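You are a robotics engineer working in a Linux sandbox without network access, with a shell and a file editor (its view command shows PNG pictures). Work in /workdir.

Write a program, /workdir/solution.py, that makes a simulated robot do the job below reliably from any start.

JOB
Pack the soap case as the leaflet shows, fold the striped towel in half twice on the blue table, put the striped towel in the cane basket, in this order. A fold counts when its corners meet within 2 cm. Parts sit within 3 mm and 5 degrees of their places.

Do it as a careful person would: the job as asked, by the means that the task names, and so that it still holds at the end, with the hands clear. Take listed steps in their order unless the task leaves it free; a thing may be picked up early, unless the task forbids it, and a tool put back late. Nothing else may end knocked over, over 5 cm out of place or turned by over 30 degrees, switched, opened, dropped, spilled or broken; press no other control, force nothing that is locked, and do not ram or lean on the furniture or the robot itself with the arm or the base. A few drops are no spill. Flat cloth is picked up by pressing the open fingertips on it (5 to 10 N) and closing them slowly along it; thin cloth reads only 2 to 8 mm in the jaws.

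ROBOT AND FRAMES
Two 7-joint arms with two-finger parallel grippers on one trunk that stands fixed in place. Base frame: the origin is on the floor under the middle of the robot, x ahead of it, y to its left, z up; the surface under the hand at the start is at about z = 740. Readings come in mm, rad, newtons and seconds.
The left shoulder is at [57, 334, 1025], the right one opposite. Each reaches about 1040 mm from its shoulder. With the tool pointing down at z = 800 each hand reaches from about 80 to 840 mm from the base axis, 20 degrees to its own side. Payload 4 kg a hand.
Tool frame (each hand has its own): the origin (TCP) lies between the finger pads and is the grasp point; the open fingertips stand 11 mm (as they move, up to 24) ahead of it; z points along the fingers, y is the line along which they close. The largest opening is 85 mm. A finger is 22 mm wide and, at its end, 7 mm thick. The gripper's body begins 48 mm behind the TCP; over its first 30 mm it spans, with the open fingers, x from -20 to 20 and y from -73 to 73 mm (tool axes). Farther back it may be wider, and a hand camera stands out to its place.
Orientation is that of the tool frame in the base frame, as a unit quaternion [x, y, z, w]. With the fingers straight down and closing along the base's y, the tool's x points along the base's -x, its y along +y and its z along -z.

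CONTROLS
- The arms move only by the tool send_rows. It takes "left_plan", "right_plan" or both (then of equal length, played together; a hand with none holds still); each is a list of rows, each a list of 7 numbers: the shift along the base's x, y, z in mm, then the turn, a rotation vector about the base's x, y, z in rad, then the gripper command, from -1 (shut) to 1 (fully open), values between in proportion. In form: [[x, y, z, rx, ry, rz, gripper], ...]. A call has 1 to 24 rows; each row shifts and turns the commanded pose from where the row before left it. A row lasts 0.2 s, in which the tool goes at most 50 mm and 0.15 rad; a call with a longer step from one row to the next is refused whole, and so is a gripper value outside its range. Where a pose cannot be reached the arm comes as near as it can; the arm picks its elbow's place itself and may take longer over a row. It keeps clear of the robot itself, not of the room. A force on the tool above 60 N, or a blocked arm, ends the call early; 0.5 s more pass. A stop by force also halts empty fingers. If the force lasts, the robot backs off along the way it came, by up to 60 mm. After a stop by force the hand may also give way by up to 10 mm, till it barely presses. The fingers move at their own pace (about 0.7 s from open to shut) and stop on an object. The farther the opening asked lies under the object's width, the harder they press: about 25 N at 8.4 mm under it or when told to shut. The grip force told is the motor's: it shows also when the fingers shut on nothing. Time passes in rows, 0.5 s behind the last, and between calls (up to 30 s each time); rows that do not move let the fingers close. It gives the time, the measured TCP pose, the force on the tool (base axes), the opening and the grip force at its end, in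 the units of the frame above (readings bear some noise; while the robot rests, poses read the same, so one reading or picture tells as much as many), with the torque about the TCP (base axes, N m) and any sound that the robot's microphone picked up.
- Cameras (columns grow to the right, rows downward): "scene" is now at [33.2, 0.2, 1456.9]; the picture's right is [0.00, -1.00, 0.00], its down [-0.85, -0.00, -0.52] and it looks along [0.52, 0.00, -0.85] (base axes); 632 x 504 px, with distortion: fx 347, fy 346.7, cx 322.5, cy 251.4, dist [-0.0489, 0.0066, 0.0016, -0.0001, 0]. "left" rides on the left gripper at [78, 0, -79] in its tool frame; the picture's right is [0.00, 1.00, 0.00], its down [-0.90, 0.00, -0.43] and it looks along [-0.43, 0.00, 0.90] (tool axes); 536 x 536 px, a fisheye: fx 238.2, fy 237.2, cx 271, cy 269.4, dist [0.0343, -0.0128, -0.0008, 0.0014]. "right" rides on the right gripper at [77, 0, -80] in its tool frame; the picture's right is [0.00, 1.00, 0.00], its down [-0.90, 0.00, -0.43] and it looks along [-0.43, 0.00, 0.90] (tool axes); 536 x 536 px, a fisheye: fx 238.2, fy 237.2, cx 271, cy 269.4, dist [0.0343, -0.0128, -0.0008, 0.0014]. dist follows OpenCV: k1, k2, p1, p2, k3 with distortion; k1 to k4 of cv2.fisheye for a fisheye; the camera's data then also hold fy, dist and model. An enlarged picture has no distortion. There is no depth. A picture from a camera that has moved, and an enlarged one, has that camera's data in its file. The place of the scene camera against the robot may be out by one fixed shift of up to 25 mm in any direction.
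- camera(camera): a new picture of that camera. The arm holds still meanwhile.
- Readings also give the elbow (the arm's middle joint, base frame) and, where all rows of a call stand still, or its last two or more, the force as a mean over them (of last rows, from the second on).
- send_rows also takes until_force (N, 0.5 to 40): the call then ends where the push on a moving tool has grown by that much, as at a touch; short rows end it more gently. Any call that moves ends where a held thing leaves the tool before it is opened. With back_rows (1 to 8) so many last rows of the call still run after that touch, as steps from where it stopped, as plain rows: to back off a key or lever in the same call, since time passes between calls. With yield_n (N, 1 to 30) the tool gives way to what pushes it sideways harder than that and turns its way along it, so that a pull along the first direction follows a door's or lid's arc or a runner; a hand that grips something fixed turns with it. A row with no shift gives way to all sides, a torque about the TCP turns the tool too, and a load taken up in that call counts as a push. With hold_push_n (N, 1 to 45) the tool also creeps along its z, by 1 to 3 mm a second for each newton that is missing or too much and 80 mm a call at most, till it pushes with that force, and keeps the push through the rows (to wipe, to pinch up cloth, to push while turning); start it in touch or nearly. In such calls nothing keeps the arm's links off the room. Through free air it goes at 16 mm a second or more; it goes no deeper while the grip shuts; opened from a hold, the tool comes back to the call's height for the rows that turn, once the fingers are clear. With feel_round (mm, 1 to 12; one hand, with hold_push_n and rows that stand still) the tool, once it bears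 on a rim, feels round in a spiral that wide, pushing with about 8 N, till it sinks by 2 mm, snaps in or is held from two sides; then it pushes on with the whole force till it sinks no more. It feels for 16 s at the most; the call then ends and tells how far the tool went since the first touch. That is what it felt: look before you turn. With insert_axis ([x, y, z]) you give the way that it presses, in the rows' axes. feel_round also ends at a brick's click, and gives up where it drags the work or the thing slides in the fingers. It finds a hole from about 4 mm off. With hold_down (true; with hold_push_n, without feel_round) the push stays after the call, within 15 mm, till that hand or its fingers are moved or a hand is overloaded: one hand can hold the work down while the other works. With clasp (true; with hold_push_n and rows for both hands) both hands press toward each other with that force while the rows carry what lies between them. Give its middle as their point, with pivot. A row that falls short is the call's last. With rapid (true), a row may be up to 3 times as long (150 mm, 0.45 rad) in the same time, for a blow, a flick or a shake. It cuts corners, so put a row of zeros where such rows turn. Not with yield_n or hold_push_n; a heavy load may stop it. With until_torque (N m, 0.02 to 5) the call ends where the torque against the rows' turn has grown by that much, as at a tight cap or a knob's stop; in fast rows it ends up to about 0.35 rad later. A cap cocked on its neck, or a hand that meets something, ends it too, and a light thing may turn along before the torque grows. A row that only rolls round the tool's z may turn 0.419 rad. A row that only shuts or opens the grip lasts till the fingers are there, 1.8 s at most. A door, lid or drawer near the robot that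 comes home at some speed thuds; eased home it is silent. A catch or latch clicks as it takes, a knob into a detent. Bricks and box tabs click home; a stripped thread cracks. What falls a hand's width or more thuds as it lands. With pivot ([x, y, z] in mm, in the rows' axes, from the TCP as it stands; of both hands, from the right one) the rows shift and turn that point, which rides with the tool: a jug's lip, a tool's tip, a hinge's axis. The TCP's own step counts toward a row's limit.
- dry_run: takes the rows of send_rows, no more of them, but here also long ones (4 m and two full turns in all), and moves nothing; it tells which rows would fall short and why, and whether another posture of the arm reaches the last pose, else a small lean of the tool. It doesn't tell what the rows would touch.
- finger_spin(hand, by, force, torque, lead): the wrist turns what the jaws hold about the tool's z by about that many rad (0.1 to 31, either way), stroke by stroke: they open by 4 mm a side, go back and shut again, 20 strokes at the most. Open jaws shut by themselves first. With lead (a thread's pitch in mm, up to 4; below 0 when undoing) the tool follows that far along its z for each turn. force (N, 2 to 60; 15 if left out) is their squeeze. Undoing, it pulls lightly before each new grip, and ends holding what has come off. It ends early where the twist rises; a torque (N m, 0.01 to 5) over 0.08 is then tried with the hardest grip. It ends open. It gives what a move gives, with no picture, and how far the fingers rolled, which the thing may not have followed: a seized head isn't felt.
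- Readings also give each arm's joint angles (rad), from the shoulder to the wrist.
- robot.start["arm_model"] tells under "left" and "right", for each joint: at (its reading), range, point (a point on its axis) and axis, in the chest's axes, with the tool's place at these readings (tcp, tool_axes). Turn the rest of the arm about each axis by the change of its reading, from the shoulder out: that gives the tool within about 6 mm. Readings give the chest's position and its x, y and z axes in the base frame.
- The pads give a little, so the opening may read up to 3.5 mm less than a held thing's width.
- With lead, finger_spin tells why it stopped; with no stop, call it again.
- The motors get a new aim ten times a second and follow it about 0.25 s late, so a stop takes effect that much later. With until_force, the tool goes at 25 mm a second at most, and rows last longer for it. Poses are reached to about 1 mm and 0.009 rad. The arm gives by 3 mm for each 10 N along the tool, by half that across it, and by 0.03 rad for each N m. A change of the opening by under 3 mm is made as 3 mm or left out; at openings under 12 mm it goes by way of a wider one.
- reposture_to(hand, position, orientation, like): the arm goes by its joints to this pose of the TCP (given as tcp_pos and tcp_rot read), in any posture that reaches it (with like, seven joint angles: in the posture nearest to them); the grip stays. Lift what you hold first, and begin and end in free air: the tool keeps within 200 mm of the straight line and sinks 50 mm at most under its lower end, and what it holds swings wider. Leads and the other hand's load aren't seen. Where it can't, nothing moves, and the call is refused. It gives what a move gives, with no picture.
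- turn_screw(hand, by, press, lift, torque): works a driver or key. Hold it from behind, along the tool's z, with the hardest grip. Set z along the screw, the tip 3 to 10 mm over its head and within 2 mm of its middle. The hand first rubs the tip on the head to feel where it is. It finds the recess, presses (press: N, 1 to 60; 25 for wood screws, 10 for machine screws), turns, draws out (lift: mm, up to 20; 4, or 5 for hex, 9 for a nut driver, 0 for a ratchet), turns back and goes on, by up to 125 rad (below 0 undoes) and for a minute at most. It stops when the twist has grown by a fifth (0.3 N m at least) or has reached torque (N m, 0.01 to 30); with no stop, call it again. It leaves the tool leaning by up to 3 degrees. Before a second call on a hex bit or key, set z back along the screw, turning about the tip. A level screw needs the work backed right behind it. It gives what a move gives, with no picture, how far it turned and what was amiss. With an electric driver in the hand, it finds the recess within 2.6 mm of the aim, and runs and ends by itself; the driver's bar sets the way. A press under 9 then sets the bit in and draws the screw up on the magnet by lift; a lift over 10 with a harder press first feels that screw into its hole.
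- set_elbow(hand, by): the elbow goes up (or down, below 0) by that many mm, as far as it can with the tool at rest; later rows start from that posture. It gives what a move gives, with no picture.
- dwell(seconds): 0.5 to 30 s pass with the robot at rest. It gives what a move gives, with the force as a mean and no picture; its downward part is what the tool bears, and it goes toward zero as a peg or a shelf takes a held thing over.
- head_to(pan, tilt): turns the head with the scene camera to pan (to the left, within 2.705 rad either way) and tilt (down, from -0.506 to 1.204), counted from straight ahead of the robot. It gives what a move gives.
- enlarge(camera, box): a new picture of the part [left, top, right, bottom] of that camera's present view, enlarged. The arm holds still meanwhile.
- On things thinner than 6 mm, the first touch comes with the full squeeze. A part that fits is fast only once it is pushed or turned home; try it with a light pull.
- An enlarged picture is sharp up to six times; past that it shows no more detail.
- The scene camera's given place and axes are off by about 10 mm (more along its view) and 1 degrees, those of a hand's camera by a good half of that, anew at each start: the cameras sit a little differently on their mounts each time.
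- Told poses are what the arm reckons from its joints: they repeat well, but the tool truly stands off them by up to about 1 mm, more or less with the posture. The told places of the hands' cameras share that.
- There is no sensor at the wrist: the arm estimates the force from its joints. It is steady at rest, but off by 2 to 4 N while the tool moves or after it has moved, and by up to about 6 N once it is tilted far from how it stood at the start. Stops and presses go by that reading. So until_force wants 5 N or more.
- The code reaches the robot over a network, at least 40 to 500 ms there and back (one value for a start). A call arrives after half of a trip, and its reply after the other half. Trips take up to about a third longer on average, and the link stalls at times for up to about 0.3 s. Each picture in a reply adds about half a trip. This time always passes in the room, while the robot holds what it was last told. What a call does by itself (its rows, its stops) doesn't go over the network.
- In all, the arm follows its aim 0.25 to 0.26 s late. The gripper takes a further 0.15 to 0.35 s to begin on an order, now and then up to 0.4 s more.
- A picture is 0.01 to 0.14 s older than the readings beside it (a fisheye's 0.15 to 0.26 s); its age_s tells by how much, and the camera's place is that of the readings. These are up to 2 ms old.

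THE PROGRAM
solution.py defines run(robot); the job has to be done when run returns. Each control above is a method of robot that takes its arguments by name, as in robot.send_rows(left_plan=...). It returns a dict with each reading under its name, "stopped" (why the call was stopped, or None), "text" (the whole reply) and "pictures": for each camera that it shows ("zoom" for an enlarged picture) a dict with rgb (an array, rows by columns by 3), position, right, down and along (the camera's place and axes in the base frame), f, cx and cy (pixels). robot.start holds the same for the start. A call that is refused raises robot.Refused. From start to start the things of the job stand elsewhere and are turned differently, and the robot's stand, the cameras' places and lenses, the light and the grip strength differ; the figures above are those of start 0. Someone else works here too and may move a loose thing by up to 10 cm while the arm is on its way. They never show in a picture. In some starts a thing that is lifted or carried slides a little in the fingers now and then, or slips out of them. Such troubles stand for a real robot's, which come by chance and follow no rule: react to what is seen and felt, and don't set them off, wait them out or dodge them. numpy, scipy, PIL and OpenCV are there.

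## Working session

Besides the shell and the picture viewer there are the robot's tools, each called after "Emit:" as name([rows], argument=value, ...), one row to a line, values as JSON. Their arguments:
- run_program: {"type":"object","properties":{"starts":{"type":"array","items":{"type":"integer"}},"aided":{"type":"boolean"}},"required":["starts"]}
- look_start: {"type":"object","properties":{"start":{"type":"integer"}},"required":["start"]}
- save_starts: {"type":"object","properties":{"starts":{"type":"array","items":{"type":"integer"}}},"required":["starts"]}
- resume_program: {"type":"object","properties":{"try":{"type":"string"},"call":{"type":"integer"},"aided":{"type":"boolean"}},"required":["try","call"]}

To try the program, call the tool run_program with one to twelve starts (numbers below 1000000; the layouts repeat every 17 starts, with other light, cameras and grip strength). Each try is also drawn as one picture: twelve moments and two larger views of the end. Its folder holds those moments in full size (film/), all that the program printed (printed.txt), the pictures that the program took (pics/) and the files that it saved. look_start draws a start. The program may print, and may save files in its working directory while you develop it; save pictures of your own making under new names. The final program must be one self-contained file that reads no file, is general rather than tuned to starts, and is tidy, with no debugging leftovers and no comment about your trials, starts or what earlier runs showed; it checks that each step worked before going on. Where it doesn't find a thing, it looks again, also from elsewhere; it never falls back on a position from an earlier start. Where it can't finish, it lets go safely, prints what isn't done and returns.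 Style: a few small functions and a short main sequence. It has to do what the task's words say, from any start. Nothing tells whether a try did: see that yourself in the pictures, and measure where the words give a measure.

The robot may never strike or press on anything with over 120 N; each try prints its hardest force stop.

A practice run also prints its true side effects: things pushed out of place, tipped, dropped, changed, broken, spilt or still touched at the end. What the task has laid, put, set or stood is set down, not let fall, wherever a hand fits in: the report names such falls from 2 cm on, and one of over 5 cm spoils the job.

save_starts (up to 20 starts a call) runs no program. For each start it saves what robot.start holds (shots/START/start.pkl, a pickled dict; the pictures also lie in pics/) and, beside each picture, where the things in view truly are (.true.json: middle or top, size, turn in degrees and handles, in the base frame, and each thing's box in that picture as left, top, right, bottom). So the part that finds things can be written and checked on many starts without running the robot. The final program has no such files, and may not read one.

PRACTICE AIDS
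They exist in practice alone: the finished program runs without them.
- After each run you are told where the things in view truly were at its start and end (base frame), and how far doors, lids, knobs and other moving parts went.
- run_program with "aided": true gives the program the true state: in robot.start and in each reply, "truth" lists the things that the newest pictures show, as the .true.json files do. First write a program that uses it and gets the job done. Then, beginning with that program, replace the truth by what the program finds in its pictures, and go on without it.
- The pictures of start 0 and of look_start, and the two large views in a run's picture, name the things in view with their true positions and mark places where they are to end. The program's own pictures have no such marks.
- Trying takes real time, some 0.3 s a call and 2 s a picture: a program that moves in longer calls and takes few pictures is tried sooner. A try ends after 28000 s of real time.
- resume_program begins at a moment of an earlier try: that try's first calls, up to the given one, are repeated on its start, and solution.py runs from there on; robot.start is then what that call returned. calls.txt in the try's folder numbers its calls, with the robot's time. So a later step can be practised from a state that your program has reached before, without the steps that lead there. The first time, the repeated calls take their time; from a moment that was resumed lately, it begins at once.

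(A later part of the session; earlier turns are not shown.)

Emit:
run_program(starts=[4902,4922,4942,4962,4965,4985,5005,5025,5045,5065,5068,5088], aided=true)

```text
start 4902: the program ran to its end; ended at 219 s after 104 calls; force stops 0; side effects: none; picture: runs/063_start4902/film.png
truly, at the start (base frame, mm): copper soap case middle [564.0, 241.0, 756.0], turned -85.0 degrees; soap strainer middle [410.0, 264.0, 761.0], turned -81.0 degrees; laurel soap middle [719.0, 509.0, 757.0], turned 87.0 degrees; rose soap middle [678.0, 423.0, 757.0], turned 146.0 degrees; pumice stone middle [522.0, 395.0, 757.0], turned 14.0 degrees; henna pot middle [439.0, 457.0, 757.0], turned 161.0 degrees; copper case lid middle [727.0, 264.0, 769.0], turned -77.0 degrees; striped towel middle [563.0, -69.0, 741.0], its own corners [[407.0, 130.0, 741.0], [433.0, -270.0, 741.0], [710.0, -263.0, 741.0], [685.0, 137.0, 741.0]], 100% lying open; blue table top [700.0, -20.0, 740.0], turned -90.0 degrees; hamam basket top [618.0, -430.0, 745.0], turned -64.0 degrees
truly, at the end (base frame, mm): copper soap case middle [564.0, 241.0, 756.0], turned -85.0 degrees; soap strainer middle [410.0, 264.0, 761.0], turned -81.0 degrees; pumice stone middle [522.0, 395.0, 757.0], turned 14.0 degrees; henna pot middle [439.0, 457.0, 757.0], turned 161.0 degrees; copper case lid middle [727.0, 264.0, 769.0], turned -77.0 degrees; striped towel middle [643.0, -421.0, 751.0], its own corners [[535.0, -413.0, 746.0], [532.0, -421.0, 751.0], [531.0, -409.0, 749.0], [536.0, -423.0, 748.0]], 26% lying open; blue table top [700.0, -20.0, 740.0], turned -90.0 degrees; hamam basket top [618.0, -430.0, 745.0], turned -64.0 degrees; cane basket middle [618.0, -430.0, 760.0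], turned -64.0 degrees

start 4922: the program ran to its end; ended at 208 s after 106 calls; force stops 0; side effects: none; picture: runs/063_start4922/film.png
truly, at the start (base frame, mm): copper soap case middle [604.0, 203.0, 756.0], turned -99.0 degrees; soap strainer middle [486.0, 213.0, 761.0], turned -100.0 degrees; laurel soap middle [537.0, 351.0, 757.0], turned -83.0 degrees; rose soap middle [580.0, 443.0, 757.0], turned 174.0 degrees; pumice stone middle [673.0, 423.0, 757.0], turned 94.0 degrees; henna pot middle [474.0, 421.0, 757.0], turned -168.0 degrees; copper case lid middle [751.0, 197.0, 769.0], turned -70.0 degrees; striped towel middle [649.0, -118.0, 741.0], its own corners [[498.0, 85.0, 741.0], [514.0, -316.0, 741.0], [791.0, -316.0, 741.0], [775.0, 85.0, 741.0]], 100% lying open; blue table top [750.0, -70.0, 740.0], turned -90.0 degrees; hamam basket top [635.0, -458.0, 745.0], turned -76.0 degrees; cane basket middle [635.0, -458.0, 760.0], turned -76.0 degrees
truly, at the end (base frame, mm): copper soap case middle [604.0, 203.0, 756.0], turned -99.0 degrees; soap strainer middle [486.0, 213.0, 761.0], turned -100.0 degrees; laurel soap middle [537.0, 351.0, 757.0], turned -83.0 degrees; rose soap middle [580.0, 443.0, 757.0], turned 174.0 degrees; pumice stone middle [673.0, 423.0, 757.0], turned 94.0 degrees; henna pot middle [474.0, 421.0, 757.0], turned -168.0 degrees; copper case lid middle [751.0, 197.0, 769.0], turned -70.0 degrees; striped towel middle [648.0, -454.0, 752.0], its own corners [[584.0, -417.0, 746.0], [541.0, -425.0, 749.0], [542.0, -418.0, 746.0], [549.0, -435.0, 746.0]], 26% lying open; blue table top [750.0, -70.0, 740.0], turned -90.0 degrees; hamam basket top [635.0, -458.0, 745.0], turned -76.0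 degrees; cane basket middle [635.0, -458.0, 760.0], turned -76.0 degrees

start 4942: the program ran to its end; ended at 223 s after 109 calls; force stops 0; side effects: none; picture: runs/063_start4942/film.png
truly, at the start (base frame, mm): copper soap case middle [561.0, 268.0, 756.0], turned -88.0 degrees; soap strainer middle [438.0, 326.0, 761.0], turned -87.0 degrees; laurel soap middle [561.0, 397.0, 757.0], turned -87.0 degrees; rose soap middle [515.0, 510.0, 757.0], turned -37.0 degrees; pumice stone middle [653.0, 439.0, 757.0], turned -3.0 degrees; henna pot middle [718.0, 461.0, 757.0], turned -87.0 degrees; copper case lid middle [671.0, 265.0, 769.0], turned -89.0 degrees; striped towel middle [604.0, -62.0, 741.0], its own corners [[438.0, 128.0, 741.0], [485.0, -270.0, 741.0], [761.0, -247.0, 741.0], [714.0, 151.0, 741.0]], 100% lying open; blue table top [700.0, -20.0, 740.0], turned -90.0 degrees; hamam basket top [653.0, -432.0, 745.0], turned -103.0 degrees
truly, at the end (base frame, mm): copper soap case middle [561.0, 268.0, 756.0], turned -88.0 degrees; soap strainer middle [438.0, 326.0, 761.0], turned -87.0 degrees; laurel soap middle [561.0, 397.0, 757.0], turned -87.0 degrees; rose soap middle [515.0, 510.0, 757.0], turned -37.0 degrees; copper case lid middle [671.0, 265.0, 769.0], turned -89.0 degrees; striped towel middle [666.0, -415.0, 750.0], its own corners [[594.0, -327.0, 746.0], [596.0, -340.0, 753.0], [598.0, -330.0, 750.0], [596.0, -338.0, 748.0]], 27% lying open; blue table top [700.0, -20.0, 740.0], turned -90.0 degrees; hamam basket top [653.0, -432.0, 745.0], turned -103.0 degrees; cane basket middle [653.0, -432.0, 760.0], turned -103.0 degrees

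start 4962: the program ran to its end; ended at 199 s after 109 calls; force stops 0; side effects: none; picture: runs/063_start4962/film.png
truly, at the start (base frame, mm): copper soap case middle [604.0, 310.0, 756.0], turned -89.0 degrees; soap strainer middle [493.0, 261.0, 761.0], turned -92.0 degrees; laurel soap middle [717.0, 522.0, 757.0], turned 150.0 degrees; rose soap middle [498.0, 386.0, 757.0], turned -113.0 degrees; pumice stone middle [774.0, 414.0, 757.0], turned 88.0 degrees; henna pot middle [572.0, 513.0, 757.0], turned -79.0 degrees; copper case lid middle [748.0, 261.0, 769.0], turned -89.0 degrees; striped towel middle [652.0, -54.0, 741.0], its own corners [[501.0, 149.0, 741.0], [517.0, -252.0, 741.0], [794.0, -251.0, 741.0], [778.0, 149.0, 741.0]], 100% lying open; blue table top [750.0, -20.0, 740.0], turned -90.0 degrees; hamam basket top [651.0, -405.0, 745.0], turned -101.0 degrees
truly, at the end (base frame, mm): copper soap case middle [604.0, 310.0, 756.0], turned -89.0 degrees; soap strainer middle [493.0, 261.0, 761.0], turned -92.0 degrees; rose soap middle [498.0, 386.0, 757.0], turned -113.0 degrees; copper case lid middle [748.0, 261.0, 769.0], turned -89.0 degrees; striped towel middle [666.0, -399.0, 749.0], its own corners [[591.0, -316.0, 746.0], [593.0, -319.0, 751.0], [590.0, -313.0, 749.0], [588.0, -324.0, 748.0]], 27% lying open; blue table top [750.0, -20.0, 740.0], turned -90.0 degrees; hamam basket top [651.0, -405.0, 745.0], turned -101.0 degrees; cane basket middle [651.0, -405.0, 760.0], turned -101.0 degrees

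start 4965: the program ran to its end; ended at 215 s after 118 calls; force stops 0; side effects: none; picture: runs/063_start4965/film.png
truly, at the start (base frame, mm): copper soap case middle [564.0, 273.0, 756.0], turned -94.0 degrees; soap strainer middle [435.0, 306.0, 761.0], turned -103.0 degrees; laurel soap middle [773.0, 286.0, 757.0], turned 14.0 degrees; rose soap middle [566.0, 430.0, 757.0], turned -101.0 degrees; pumice stone middle [734.0, 440.0, 757.0], turned 49.0 degrees; henna pot middle [675.0, 502.0, 757.0], turned -1.0 degrees; copper case lid middle [678.0, 273.0, 769.0], turned -85.0 degrees; striped towel middle [596.0, -67.0, 741.0], its own corners [[427.0, 121.0, 741.0], [480.0, -276.0, 741.0], [756.0, -250.0, 741.0], [703.0, 147.0, 741.0]], 100% lying open; blue table top [700.0, -20.0, 740.0], turned -90.0 degrees; hamam basket top [542.0, -417.0, 745.0], turned -85.0 degrees; cane basket middle [542.0, -417.0, 760.0], turned -85.0 degrees
truly, at the end (base frame, mm): copper soap case middle [564.0, 273.0, 756.0], turned -94.0 degrees; soap strainer middle [435.0, 306.0, 761.0], turned -103.0 degrees; copper case lid middle [678.0, 273.0, 769.0], turned -85.0 degrees; striped towel middle [562.0, -387.0, 750.0], its own corners [[491.0, -321.0, 746.0], [469.0, -323.0, 748.0], [469.0, -322.0, 746.0], [479.0, -322.0, 746.0]], 26% lying open; blue table top [700.0, -20.0, 740.0], turned -90.0 degrees; hamam basket top [542.0, -416.0, 745.0], turned -85.0 degrees; cane basket middle [542.0, -416.0, 760.0], turned -85.0 degrees

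start 4985: the program ran to its end; ended at 263 s after 126 calls; force stops 0; side effects: none; picture: runs/063_start4985/film.png
truly, at the start (base frame, mm): copper soap case middle [604.0, 452.0, 756.0], turned -171.0 degrees; soap strainer middle [535.0, 155.0, 761.0], turned 7.0 degrees; laurel soap middle [531.0, 298.0, 757.0], turned -133.0 degrees; rose soap middle [756.0, 441.0, 757.0], turned 122.0 degrees; pumice stone middle [808.0, 344.0, 757.0], turned -121.0 degrees; henna pot middle [732.0, 341.0, 757.0], turned 23.0 degrees; copper case lid middle [719.0, 194.0, 769.0], turned 88.0 degrees; striped towel middle [620.0, -111.0, 741.0], its own corners [[466.0, 90.0, 741.0], [488.0, -311.0, 741.0], [765.0, -306.0, 741.0], [743.0, 95.0, 741.0]], 100% lying open; blue table top [750.0, -70.0, 740.0], turned -90.0 degrees; hamam basket top [683.0, -460.0, 745.0], turned -87.0 degrees
truly, at the end (base frame, mm): copper soap case middle [604.0, 452.0, 756.0], turned -171.0 degrees; soap strainer middle [535.0, 155.0, 761.0], turned 7.0 degrees; laurel soap middle [531.0, 298.0, 757.0], turned -133.0 degrees; henna pot middle [732.0, 341.0, 757.0], turned 23.0 degrees; copper case lid middle [719.0, 194.0, 769.0], turned 88.0 degrees; striped towel middle [710.0, -447.0, 751.0], its own corners [[613.0, -400.0, 746.0], [605.0, -395.0, 746.0], [600.0, -415.0, 747.0], [609.0, -420.0, 747.0]], 27% lying open; blue table top [750.0, -70.0, 740.0], turned -90.0 degrees; hamam basket top [684.0, -460.0, 745.0], turned -87.0 degrees; cane basket middle [684.0, -460.0, 760.0], turned -87.0 degrees
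Trying again: the fingers did not get hold of the towel.
Trying again: the towel's middle stripe does not show.

start 5005: the program ran to its end; ended at 229 s after 109 calls; force stops 0; side effects: none; picture: runs/063_start5005/film.png
truly, at the start (base frame, mm): copper soap case middle [597.0, 360.0, 756.0], turned -86.0 degrees; soap strainer middle [479.0, 360.0, 761.0], turned -109.0 degrees; laurel soap middle [562.0, 544.0, 757.0], turned 179.0 degrees; rose soap middle [734.0, 557.0, 757.0], turned 60.0 degrees; pumice stone middle [445.0, 528.0, 757.0], turned 8.0 degrees; henna pot middle [625.0, 554.0, 757.0], turned -151.0 degrees; copper case lid middle [732.0, 356.0, 769.0], turned -109.0 degrees; striped towel middle [600.0, 1.0, 741.0], its own corners [[441.0, 198.0, 741.0], [473.0, -202.0, 741.0], [750.0, -190.0, 741.0], [718.0, 209.0, 741.0]], 100% lying open; blue table top [750.0, 30.0, 740.0], turned -90.0 degrees; hamam basket top [680.0, -337.0, 745.0], turned -94.0 degrees; leaflet middle [939.0, 376.0, 873.0], turned -97.0 degrees
truly, at the end (base frame, mm): copper soap case middle [597.0, 360.0, 756.0], turned -86.0 degrees; soap strainer middle [479.0, 360.0, 761.0], turned -109.0 degrees; laurel soap middle [562.0, 544.0, 757.0], turned 179.0 degrees; pumice stone middle [445.0, 528.0, 757.0], turned 8.0 degrees; copper case lid middle [732.0, 356.0, 769.0], turned -109.0 degrees; striped towel middle [693.0, -318.0, 754.0], its own corners [[669.0, -260.0, 750.0], [599.0, -267.0, 748.0], [596.0, -262.0, 746.0], [653.0, -274.0, 746.0]], 25% lying open; blue table top [750.0, 30.0, 740.0], turned -90.0 degrees; hamam basket top [680.0, -337.0, 745.0], turned -94.0 degrees; cane basket middle [680.0, -337.0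, 760.0], turned -94.0 degrees

start 5025: the program ran to its end; ended at 215 s after 111 calls; force stops 0; side effects: none; picture: runs/063_start5025/film.png
truly, at the start (base frame, mm): copper soap case middle [564.0, 225.0, 756.0], turned -99.0 degrees; soap strainer middle [462.0, 183.0, 761.0], turned -91.0 degrees; laurel soap middle [552.0, 416.0, 757.0], turned 91.0 degrees; rose soap middle [751.0, 453.0, 757.0], turned -118.0 degrees; pumice stone middle [632.0, 416.0, 757.0], turned -154.0 degrees; henna pot middle [432.0, 358.0, 757.0], turned 63.0 degrees; copper case lid middle [709.0, 248.0, 769.0], turned -86.0 degrees; striped towel middle [600.0, -112.0, 741.0], its own corners [[462.0, 100.0, 741.0], [453.0, -301.0, 741.0], [730.0, -318.0, 741.0], [739.0, 83.0, 741.0]], 100% lying open; blue table top [700.0, -70.0, 740.0], turned -90.0 degrees; hamam basket top [562.0, -476.0, 745.0], turned -104.0 degrees
truly, at the end (base frame, mm): copper soap case middle [564.0, 225.0, 756.0], turned -99.0 degrees; soap strainer middle [462.0, 183.0, 761.0], turned -91.0 degrees; laurel soap middle [552.0, 416.0, 757.0], turned 91.0 degrees; henna pot middle [432.0, 358.0, 757.0], turned 63.0 degrees; copper case lid middle [709.0, 248.0, 769.0], turned -86.0 degrees; striped towel middle [583.0, -472.0, 750.0], its own corners [[497.0, -407.0, 746.0], [492.0, -407.0, 751.0], [493.0, -404.0, 749.0], [492.0, -414.0, 748.0]], 25% lying open; blue table top [700.0, -70.0, 740.0], turned -90.0 degrees; hamam basket top [562.0, -476.0, 745.0], turned -104.0 degrees; cane basket middle [562.0, -476.0, 760.0], turned -104.0 degrees

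start 5045: the program ran to its end; ended at 219 s after 109 calls; force stops 0; side effects: none; picture: runs/063_start5045/film.png
truly, at the start (base frame, mm): copper soap case middle [553.0, 304.0, 756.0], turned -85.0 degrees; soap strainer middle [430.0, 349.0, 761.0], turned -88.0 degrees; laurel soap middle [608.0, 453.0, 757.0], turned 169.0 degrees; rose soap middle [679.0, 470.0, 757.0], turned -117.0 degrees; pumice stone middle [594.0, 539.0, 757.0], turned -21.0 degrees; henna pot middle [511.0, 464.0, 757.0], turned 57.0 degrees; copper case lid middle [670.0, 315.0, 769.0], turned -90.0 degrees; striped towel middle [594.0, -16.0, 741.0], its own corners [[430.0, 176.0, 741.0], [473.0, -223.0, 741.0], [749.0, -203.0, 741.0], [706.0, 195.0, 741.0]], 100% lying open; blue table top [700.0, 30.0, 740.0], turned -90.0 degrees; hamam basket top [562.0, -390.0, 745.0], turned -71.0 degrees; cane basket middle [562.0, -390.0, 760.0], turned -71.0 degrees
truly, at the end (base frame, mm): copper soap case middle [553.0, 304.0, 756.0], turned -85.0 degrees; soap strainer middle [430.0, 349.0, 761.0], turned -88.0 degrees; laurel soap middle [608.0, 453.0, 757.0], turned 169.0 degrees; henna pot middle [511.0, 464.0, 757.0], turned 57.0 degrees; copper case lid middle [670.0, 315.0, 769.0], turned -90.0 degrees; striped towel middle [577.0, -376.0, 750.0], its own corners [[468.0, -361.0, 746.0], [465.0, -363.0, 751.0], [465.0, -357.0, 749.0], [471.0, -369.0, 748.0]], 26% lying open; blue table top [700.0, 30.0, 740.0], turned -90.0 degrees; hamam basket top [562.0, -390.0, 745.0], turned -71.0 degrees; cane basket middle [562.0, -390.0, 760.0], turned -71.0 degrees

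start 5065: the program ran to its end; ended at 208 s after 108 calls; force stops 0; side effects: none; picture: runs/063_start5065/film.png
truly, at the start (base frame, mm): copper soap case middle [591.0, 302.0, 756.0], turned -89.0 degrees; soap strainer middle [437.0, 235.0, 761.0], turned 119.0 degrees; laurel soap middle [458.0, 396.0, 757.0], turned 101.0 degrees; rose soap middle [537.0, 437.0, 757.0], turned 122.0 degrees; pumice stone middle [455.0, 482.0, 757.0], turned 86.0 degrees; henna pot middle [618.0, 509.0, 757.0], turned -173.0 degrees; copper case lid middle [708.0, 363.0, 769.0], turned -80.0 degrees; striped towel middle [586.0, -70.0, 741.0], its own corners [[445.0, 139.0, 741.0], [443.0, -262.0, 741.0], [720.0, -274.0, 741.0], [722.0, 127.0, 741.0]], 100% lying open; blue table top [700.0, -20.0, 740.0], turned -90.0 degrees; hamam basket top [576.0, -428.0, 745.0], turned -91.0 degrees
truly, at the end (base frame, mm): copper soap case middle [591.0, 302.0, 756.0], turned -89.0 degrees; soap strainer middle [437.0, 235.0, 761.0], turned 119.0 degrees; laurel soap middle [458.0, 396.0, 757.0], turned 101.0 degrees; rose soap middle [537.0, 437.0, 757.0], turned 122.0 degrees; pumice stone middle [455.0, 482.0, 757.0], turned 86.0 degrees; copper case lid middle [708.0, 363.0, 769.0], turned -80.0 degrees; striped towel middle [575.0, -418.0, 750.0], its own corners [[476.0, -362.0, 746.0], [470.0, -376.0, 752.0], [466.0, -375.0, 747.0], [480.0, -373.0, 747.0]], 27% lying open; blue table top [700.0, -20.0, 740.0], turned -90.0 degrees; hamam basket top [576.0, -428.0, 745.0], turned -91.0 degrees; cane basket middle [576.0, -428.0, 760.0], turned -91.0 degrees

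start 5068: the program ran to its end; ended at 195 s after 106 calls; force stops 0; side effects: none; picture: runs/063_start5068/film.png
truly, at the start (base frame, mm): copper soap case middle [592.0, 217.0, 756.0], turned -88.0 degrees; soap strainer middle [460.0, 210.0, 761.0], turned -83.0 degrees; laurel soap middle [662.0, 382.0, 757.0], turned -109.0 degrees; rose soap middle [531.0, 424.0, 757.0], turned -54.0 degrees; pumice stone middle [444.0, 364.0, 757.0], turned 18.0 degrees; henna pot middle [701.0, 439.0, 757.0], turned 90.0 degrees; copper case lid middle [752.0, 269.0, 769.0], turned -87.0 degrees; striped towel middle [599.0, -119.0, 741.0], its own corners [[448.0, 84.0, 741.0], [464.0, -317.0, 741.0], [742.0, -316.0, 741.0], [725.0, 84.0, 741.0]], 100% lying open; blue table top [750.0, -70.0, 740.0], turned -90.0 degrees; hamam basket top [655.0, -466.0, 745.0], turned -82.0 degrees
truly, at the end (base frame, mm): copper soap case middle [592.0, 217.0, 756.0], turned -88.0 degrees; soap strainer middle [460.0, 210.0, 761.0], turned -83.0 degrees; laurel soap middle [662.0, 382.0, 757.0], turned -109.0 degrees; rose soap middle [531.0, 424.0, 757.0], turned -54.0 degrees; pumice stone middle [444.0, 364.0, 757.0], turned 18.0 degrees; copper case lid middle [752.0, 269.0, 769.0], turned -87.0 degrees; striped towel middle [668.0, -458.0, 749.0], its own corners [[566.0, -412.0, 746.0], [561.0, -424.0, 751.0], [566.0, -413.0, 749.0], [567.0, -420.0, 748.0]], 27% lying open; blue table top [750.0, -70.0, 740.0], turned -90.0 degrees; hamam basket top [655.0, -466.0, 745.0], turned -82.0 degrees; cane basket middle [655.0, -466.0, 760.0], turned -82.0 degrees

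start 5088: the program ran to its end; ended at 200 s after 112 calls; force stops 0; side effects: none; picture: runs/063_start5088/film.png
truly, at the start (base frame, mm): copper soap case middle [550.0, 194.0, 756.0], turned 87.0 degrees; soap strainer middle [416.0, 240.0, 761.0], turned -97.0 degrees; laurel soap middle [443.0, 425.0, 757.0], turned -107.0 degrees; rose soap middle [628.0, 339.0, 757.0], turned -164.0 degrees; pumice stone middle [716.0, 350.0, 757.0], turned -43.0 degrees; henna pot middle [512.0, 373.0, 757.0], turned 172.0 degrees; copper case lid middle [685.0, 169.0, 769.0], turned -70.0 degrees; striped towel middle [536.0, -146.0, 741.0], its own corners [[374.0, 48.0, 741.0], [412.0, -351.0, 741.0], [689.0, -335.0, 741.0], [650.0, 63.0, 741.0]], 100% lying open; blue table top [700.0, -120.0, 740.0], turned -90.0 degrees; hamam basket top [624.0, -521.0, 745.0], turned -67.0 degrees
truly, at the end (base frame, mm): copper soap case middle [550.0, 194.0, 756.0], turned 87.0 degrees; soap strainer middle [416.0, 240.0, 761.0], turned -97.0 degrees; laurel soap middle [443.0, 425.0, 757.0], turned -107.0 degrees; rose soap middle [628.0, 339.0, 757.0], turned -164.0 degrees; henna pot middle [512.0, 373.0, 757.0], turned 172.0 degrees; copper case lid middle [685.0, 169.0, 769.0], turned -70.0 degrees; striped towel middle [634.0, -502.0, 750.0], its own corners [[525.0, -493.0, 746.0], [523.0, -502.0, 751.0], [521.0, -490.0, 749.0], [529.0, -499.0, 748.0]], 27% lying open; blue table top [700.0, -120.0, 740.0], turned -90.0 degrees; hamam basket top [624.0, -521.0, 745.0], turned -67.0 degrees; cane basket middle [624.0, -521.0, 760.0], turned -67.0 degrees
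```

```bash
cd /workdir; for d in $(ls -d runs/063_start* | sort -t t -k3 -V); do f=$d/log.txt; echo "${d##*start} $(grep ' fold2' $f | sed 's/.*S/S/') $(grep RES $f | cut -c8-) $(grep -h 'TROUBLE\|dev_run\|STOPPED' $f | cut -c1-90)"; done
```

```text
4902 S 13 (60, -22, 7, 64) o 6.9 dn 10(-1,2,1) x-77 z10|air 13(-10,-7,-3) x-96 z9|pull 15(-13,-7,-8) x-60 z7|pat 15(-6,-2,-3) x-75 z6 
4922 S 16 (75, -10, 7, 55) o 8.1 dn 16(-4,0,0) x-63 z11|air 39(-38,-33,-16) x-83 z10|pull 37(-36,-36,-31) x-66 z8|pat 44(-44,-41,-38) x-76 z7 
4942 S 10 (60, 0, 12, 64) o 6.5 dn 18(13,12,13) x-77 z13|air 16(8,9,12) x-96 z12|pull 17(8,10,9) x-72 z6|pat 15(5,5,4) x-77 z5 
4962 S 12 (60, -22, 7, 64) o 8.3 dn 10(-2,0,-1) x-79 z11|air 15(-14,-11,-2) x-91 z10|pull 11(3,-2,-2) x-76 z4|pat 11(3,-2,-1) x-77 z4 
4965 S 9 (75, -10, 7, 55) o 8.0 dn 9(-5,-1,0) x-42 z11|air 25(-25,-11,-11) x-53 z9|pull 22(-19,-11,-6) x-49 z7|pat 22(-22,-22,-12) x-55 z5 dev_run main stow_towel find_basket <run_path>.Trouble: the basket is not to be seen
4985 S 27 (60, 0, 12, 64) o 12.1 dn 26(-2,-10,-11) x-74 z9|air 25(-8,-16,-12) x-94 z9|pull 25(-2,-7,0) x-68 z7|pat 25(-8,-13,-4) x-73 z6 TROUBLE the fingers did not get hold of the towel
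TROUBLE the towel's middle stripe does not show
5005 S 15 (60, -22, 7, 64) o 7.2 dn 12(-7,-1,0) x-67 z11|air 24(-24,-4,-2) x-76 z12|pull 49(-49,-22,-16) x-32 z11|pat 73(-69,-72,-14) x-57 z9 
5025 S 10 (75, -10, 7, 55) o 7.1 dn 9(-3,-3,0) x-76 z9|air 8(-8,-6,-2) x-90 z9|pull 14(-12,-9,-6) x-74 z7|pat 10(-5,-5,-3) x-87 z5 
5045 S 12 (60, 0, 12, 64) o 8.4 dn 11(-2,0,0) x-79 z11|air 14(-6,-5,-1) x-96 z11|pull 12(-6,-3,-2) x-75 z7|pat 13(-3,-2,0) x-87 z5 
5065 S 13 (60, -22, 7, 64) o 14.0 dn 13(-1,0,1) x-69 z14|air 27(-24,-6,-4) x-98 z12|pull 16(-7,-10,3) x-98 z5|pat 16(-6,-10,4) x-99 z5 
5068 S 9 (75, -10, 7, 55) o 7.2 dn 8(-3,-1,-1) x-78 z9|air 12(-9,-6,-2) x-90 z9|pull 13(-7,-1,-1) x-83 z4|pat 14(-6,0,0) x-85 z4 
5088 S 11 (60, 0, 12, 64) o 7.9 dn 9(-1,2,3) x-76 z9|air 14(-12,-8,-5) x-111 z8|pull 13(-5,-2,1) x-74 z5|pat 12(-5,-2,1) x-76 z5 
```

```bash
cd /workdir; ls; wc -l src/*.py
```

```text
dev
my
pics
runs
shots
solution.py
src
start0
   85 src/a_head.py
  319 src/b_vision.py
  148 src/c_motion.py
  375 src/d_case.py
   92 src/e_cloth.py
  259 src/f_towel.py
   27 src/z_main.py
 1305 total
```

```bash
cd /workdir; cat src/f_towel.py src/z_main.py
```

```text
# ---------------------------------------------------------------- the towel

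TOWEL_POINTS = ((560, -50), (480, 120), (520, -200), (680, 50))
BASKET_POINTS = ((600, -430), (500, -520), (700, -300), (520, -250))
SLANT = -.24  # of the towel after its first fold; the far forearm then passes the near wrist
COVER = 4  # how far the left fingers reach onto the lower hem for the second fold
CORNER_GRIP = (80, 12, 24)  # opening, and distances from the towel's open end and from its hem, for carrying it


def park(rig, hand):
    rig.rise(hand, 150)
    rig.go(hand, pose((460, 360 * SIDE[hand], 1020), down(SIDE[hand] * 2.2)), settle=0)


def view_of(rig, hand, point, height):
    rig.rise(hand, 150)
    rig.go(hand, camera_over(point, height, SIDE[hand] * (np.pi if hand == LEFT else np.pi / 2)), settle=2)
    return rig.look(hand)


def table_edge(rig):
    """How far ahead of the robot the table begins."""
    for x in (470, 380, 600):
        view = view_of(rig, LEFT, (x, 0), 330)
        points = grid(standing((x, 0), 0), 200, 150, 2)
        shown = cv2.blur(view.share(view.sample(points))['table'], (5, 5)) > .5
        first = shown.argmax(0)
        if np.mean((first > 0) & (abs(first - np.median(first)) < 6)) > .5:
            return points[int(np.median(first)), 0, 0]
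    raise Trouble("the table's edge is not to be seen")


def find_cloth(rig, shape, expected):
    """Measure the towel and make sure that it has this shape. Gives it and the picture it came from."""
    park(rig, RIGHT)
    problem = 'is not to be seen'
    for point in (expected, *TOWEL_POINTS):
        for aside in ASIDE[:5]:
            view = view_of(rig, LEFT, at(point) + X * 25 + aside, 320 if shape is TOWEL else 260)
            frame = spot(view, shape, at(point), 220)
            if frame is None:
                break
            cloth, moved, point = fit_cloth(view, shape, frame), apart(frame, pose(at(point))), frame[:3, 3]
            seen(rig, shape, frame, cloth)  # dev
            if cloth and np.any(abs(cloth.size - (shape.length, shape.width)) > 22):
                problem = f'measures {cloth.size[0]:.0f} by {cloth.size[1]:.0f} mm'
            elif cloth and moved < 40:
                return cloth, view
    raise Trouble(f'the {shape.name} {problem}')


def edge_middle(view, cloth, axis, side):
    """Where the cloth ends in the middle of one of its sides."""
    way = side * cloth.frame[:3, axis]
    point = cloth.frame[:3, 3] + way * cloth.size[axis] / 2 + Z * 2
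    edge = cloth_edge(view, point, way)
    return point if edge is None else edge


def first_fold(rig, cloth, view, edge):
    """Lift the towel by the middles of its short sides, so that it hangs doubled, and lay it down near the edge."""
    yaw = heading(cloth.frame[:, 0])
    points = {hand: edge_middle(view, cloth, 1, SIDE[hand]) - cloth.frame[:3, 1] * 10 * SIDE[hand] for hand in HANDS}
    grips = {hand: fingertips(points[hand], 0, down(yaw + SIDE[hand] * np.pi / 2)) for hand in HANDS}
    pinch(rig, cloth, grips, 50)
    start, way = crease(sum(points.values()) / 2, yaw), turn(Z * SLANT) @ X
    hem = at((edge + 78, np.clip(start[1, 3] + 18, -140, 25)))
    rig.move({hand: [raised(rig.tool(hand), 30)] for hand in HANDS}, step=15, settle=0)
    carry(rig, grips, start, [raised(start, 137), crease(hem - way * 55, SLANT, 137, .25)], settle=3)
    check_held(rig, grips)
    carry(rig, grips, start, [crease(hem + way * far, SLANT, height, tilt) for far, height, tilt
                              in ((-55, 132, .25), (-30, 118, .25), (0, 100, .25), (120, 9, .12))])
    hands_off(rig, grips, start, hem + way * 120, SLANT, .12)
    return hem + way * 70


def second_grips(view, cloth):
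    """Where the hands take the middle stripe: the right one on the crease, the left one on the lower layer's hem,
    which lies bare there by a few mm."""
    across, along = cloth.frame[:3, 0], cloth.frame[:3, 1]
    hem, fold = edge_middle(view, cloth, 0, -1), edge_middle(view, cloth, 0, 1)
    stripes = stripe_near(view, hem + across * 5, along), stripe_near(view, fold - across * 8, along)
    if any(stripe is None for stripe in stripes):
        raise Trouble("the towel's middle stripe does not show")
    hems = [cloth_edge(view, stripes[0] + along * 27 * side, -across, 15) for side in (1, -1)]
    if any(point is None for point in hems):
        raise Trouble("the towel's hem does not show")
    tips = hems[0] + across * (COVER + 3), hems[1] + across * COVER
    points = {LEFT: sum(tips) / 2 - across * 11 + along * 2, RIGHT: stripes[1]}
    rotations = {LEFT: lean(across, -.02) @ down(heading(tips[0] - tips[1]) + np.pi / 2),
                 RIGHT: lean(-across, .25) @ down(heading(across) - np.pi)}
    return points, {hand: fingertips(points[hand], 0, rotations[hand]) for hand in HANDS}


def draw_over_edge(rig, grips, start, goal):
    """Lower the hanging towel in front of the table and draw it onto the top, which evens out its ends.

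    Meanwhile the left fingers trail and the right ones stay a little higher, so that the layers do not fan out."""
    paths = {LEFT: [], RIGHT: []}
    for far, height, tilt, trail in ((-75, 205, 0, .32), (-75, 130, 0, .32), (135, 100, .15, .17), (190, 11, .15, 0)):
        carried = crease(goal + X * far, 0, height, tilt) @ np.linalg.inv(start)
        tips = apply(carried @ grips[LEFT], Z * 24)
        paths[LEFT].append(pose(tips, lean(-X, trail)) @ pose(-tips) @ carried @ grips[LEFT])
        paths[RIGHT].append(raised(carried @ grips[RIGHT], 14 * (trail > 0)))
    rig.move(paths, step=20, settle=3)
    hands_off(rig, grips, start, goal + X * 190, 0, .15)


def second_fold(rig, cloth, view, edge):
    """Lift the folded towel by its middle, turning it by a quarter while its ends still drag, and lay it down doubled."""
    across, yaw = cloth.frame[:3, 0], heading(cloth.frame[:, 1])
    points, grips = second_grips(view, cloth)
    beside = {hand: at(points[hand] + Y * 130 * SIDE[hand], 140) for hand in HANDS}
    rig.move({hand: [pose(beside[hand], down(2.4 * SIDE[hand])), pose(beside[hand], grips[hand][:3, :3])] for hand in HANDS},
             settle=0)
    pinch(rig, cloth, grips, 48)
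    grips[RIGHT] = pose(across * 4) @ grips[RIGHT]
    start = crease(sum(points.values()) / 2, yaw)
    origin, goal = start[:3, 3], at((edge + 48, max(cloth.frame[1, 3], .8 * (edge - 427))))
    rig.move({hand: [raised(rig.tool(hand), 30)] for hand in HANDS}, step=15, settle=0)
    carry(rig, grips, start, [crease(origin + (goal - origin) * share, yaw * (1 - share), height) for share, height
                              in ((.15, 50), (.35, 80), (.6, 115), (.85, 155), (1, 205))], settle=4)
    state(rig, 'hang')  # dev
    check_held(rig, grips)
    draw_over_edge(rig, grips, start, goal)
    return goal + X * 105


def with_towel(rig, shape, expected, step):
    """Measure the towel and do a step with it; start again as long as the towel keeps its shape."""
    for _ in range(4):
        cloth, view = find_cloth(rig, shape, expected)
        try:
            return step(cloth, view)
        except Trouble as trouble:
            print(f'Trying again: {trouble}.')
            log('TROUBLE', trouble)  # dev
            set_down(rig)
            expected = cloth.frame[:3, 3]
    raise Trouble(f'the {shape.name} could not be picked up')


def fold_towel(rig):
    """Fold the towel twice. Gives the place where it then lies."""
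    edge = table_edge(rig)
    place = with_towel(rig, TOWEL, TOWEL_POINTS[0], lambda cloth, view: first_fold(rig, cloth, view, edge))
    rel(rig, 'fold1', SLANT)  # dev
    place = with_towel(rig, STRIP, place, lambda cloth, view: second_fold(rig, cloth, view, edge))
    rel(rig, 'fold2')  # dev
    return find_cloth(rig, PACKET, place)[0].frame[:3, 3]


# ---------------------------------------------------------------- the basket

def find_basket(rig, expected):
    """The basket's pose and the picture it came from."""
    for point in (expected, *BASKET_POINTS):
        for _ in range(3):
            view = view_of(rig, RIGHT, point, 300)
            frame = spot(view, BASKET, at(point), 220)
            if frame is None:
                break
            point = frame[:3, 3]
            seen(rig, BASKET, frame, None)  # dev
            if apart(frame, view.frame) < 80:
                return frame, view
    raise Trouble('the basket is not to be seen')


def left_behind(view, cloth):
    """Whether a layer still lies where the lifted corners were."""
    half = cloth.size / 2
    patch = grid(cloth.frame @ pose((2 - half[0], half[1] - 16, 1)), 6, 10, 2)
    share = view.share(view.sample(patch))
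    log('   behind %.2f %.2f' % (share['cloth'].mean(), share['table'].mean()))  # dev
    return share['cloth'].mean() > .45


def take_packet(rig, cloth):
    """Pinch all four layers by the corners, the near finger keeping them in place, and lift them till the towel hangs."""
    opening, inset, side = CORNER_GRIP
    along, yaw = cloth.frame[:3, 0], heading(cloth.frame[:, 0])
    point = apply(cloth.frame, (inset + opening / 2 - cloth.size[0] / 2, cloth.size[1] / 2 - side - 12, 0))
    pinch(rig, cloth, {RIGHT: fingertips(point, 4, down(yaw - np.pi / 2))}, opening, 16, -along)
    start = crease(apply(rig.tool(RIGHT), Z * 24), yaw)
    grips = {RIGHT: fingertips(start[:3, 3], 3, down(yaw - np.pi / 2))}

    def through(*steps, **options):
        carry(rig, grips, start, [crease(start[:3, 3] + along * far, yaw, height) for far, height in steps], **options)

    through((0, 8), (0, 20), (15, 60), step=10, settle=2)
    if left_behind(rig.look(RIGHT), cloth):
        through((-15, 28), (5, 6), step=10)
        draw_flat(rig, start[:3, 3], along, 85)
        raise Trouble('a layer of the towel stayed on the table')
    through((37, 92), (74, 143), (74, 183))
    rel(rig, 'hang3')  # dev
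    check_held(rig, grips)
    return np.linalg.inv(start) @ grips[RIGHT]


def draw_flat(rig, corners, along, pull):
    """Let go of the ridge pinched up by the corners, and draw the rest of the towel away from it till it lies flat."""
    def tips(height):
        point = corners + along * 60 - np.cross(Z, along) * 22
        return in_reach(RIGHT, fingertips(point, height, down(heading(along) - np.pi / 2)))

    rig.jaws(50, RIGHT, rows=5)
    rig.rise(RIGHT, 90)
    rig.asked[RIGHT] = 25
    rig.move({RIGHT: [tips(66), tips(20)]}, step=30)
    press(rig, {RIGHT: [rig.row(RIGHT)] * 8 + [rig.row(RIGHT, along * pull / 10)] * 10 + [rig.row(RIGHT)]}, 7)
    rig.rise(RIGHT)


def lay_in_basket(rig, held, basket):
    """Lower the hanging towel into the basket's far end and lay it toward the near one, its corners pointing outward."""
    def over(x, y, height):
        return in_reach(RIGHT, crease(apply(basket, (x, y, 0)), heading(basket[:, 0]), height) @ held)

    for _ in range(3):
        rig.move({RIGHT: [over(70, 15, 205)]}, step=25, settle=3)
        seen_at = spot(rig.look(RIGHT), BASKET, basket[:3, 3], 130)
        spot.score < .9 and log('   basket again', round(spot.score, 2), None if seen_at is None else (seen_at - basket)[:2, 3].round())  # dev
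        if seen_at is None or apart(seen_at, basket) < 20:
            break
        basket = seen_at
    check_held(rig, [RIGHT])
    rig.move({RIGHT: [over(*step) for step in ((70, 15, 138), (50, 17, 113), (20, 22, 88), (-85, 42, 33))]}, step=20)
    rig.move({RIGHT: [over(-62, 42, 12)]}, step=10)
    draw_flat(rig, apply(basket, (-62, 42, 0)), basket[:3, 0], 64)
    rel(rig, 'END', heading(basket[:, 0]))  # dev
    return basket[:3, 3]


def towel_inside(view, basket):
    """Whether the basket holds the folded towel, with no part of it over the rim."""
    points = grid(np.eye(4), BASKET.length / 2 + 20, BASKET.width / 2 + 20, 2)
    share = view.share(view.sample(apply(raised(basket, 8), points)))
    cloth = cv2.erode(np.uint8(cv2.blur(share['cloth'] - share['cane'], (7, 7)) > .2), np.ones((9, 9)), borderValue=0)
    patches = cv2.connectedComponents(cloth)[1]
    cloth = patches == np.argmax(np.bincount(patches.ravel(), minlength=2)[1:]) + 1
    inside = np.all(abs(points[..., :2]) < (BASKET.length / 2, BASKET.width / 2), -1)
    log('   inside', round(np.sum(cloth & inside) * 4 / (PACKET.length * PACKET.width), 2), np.sum(cloth & ~inside))  # dev
    return np.sum(cloth & inside) * 4 > .4 * PACKET.length * PACKET.width and np.sum(cloth & ~inside) < 40


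def stow_towel(rig, place):
    """Put the folded towel, which lies at this place, in the basket."""
    def carry_over(cloth, view):
        park(rig, LEFT)
        return lay_in_basket(rig, take_packet(rig, cloth), basket)

    basket, _ = find_basket(rig, BASKET_POINTS[0])
    basket, view = find_basket(rig, with_towel(rig, PACKET, place, carry_over))
    if not towel_inside(view, basket):
        raise Trouble('the towel does not lie wholly in the basket')


# ---------------------------------------------------------------- the job

def withdraw(rig):
    """Set down whatever is still held and take both hands away from the work."""
    for step in (set_down, lambda r: park(r, LEFT), lambda r: park(r, RIGHT)):
        try:
            step(rig)
        except (Trouble, rig.robot.Refused) as trouble:
            print(f'While withdrawing: {trouble}.')


def run(robot):
    rig = Rig(robot)
    left_to_do = ['pack the soap case', 'fold the towel twice', 'put the towel in the basket']
    try:
        rig.ready(RIGHT, (420, -380, 1040))
        rig.ready(LEFT, (520, 340, 1040))
        pack_case(rig)
        left_to_do.pop(0)
        place = fold_towel(rig)
        left_to_do.pop(0)
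        stow_towel(rig, place)
        print('The job is done.')
    except (Trouble, robot.Refused) as trouble:
        print(f'Stopped: {trouble}. Not done: {", ".join(left_to_do)}.')
        log('STOPPED', trouble)  # dev
    withdraw(rig)
```

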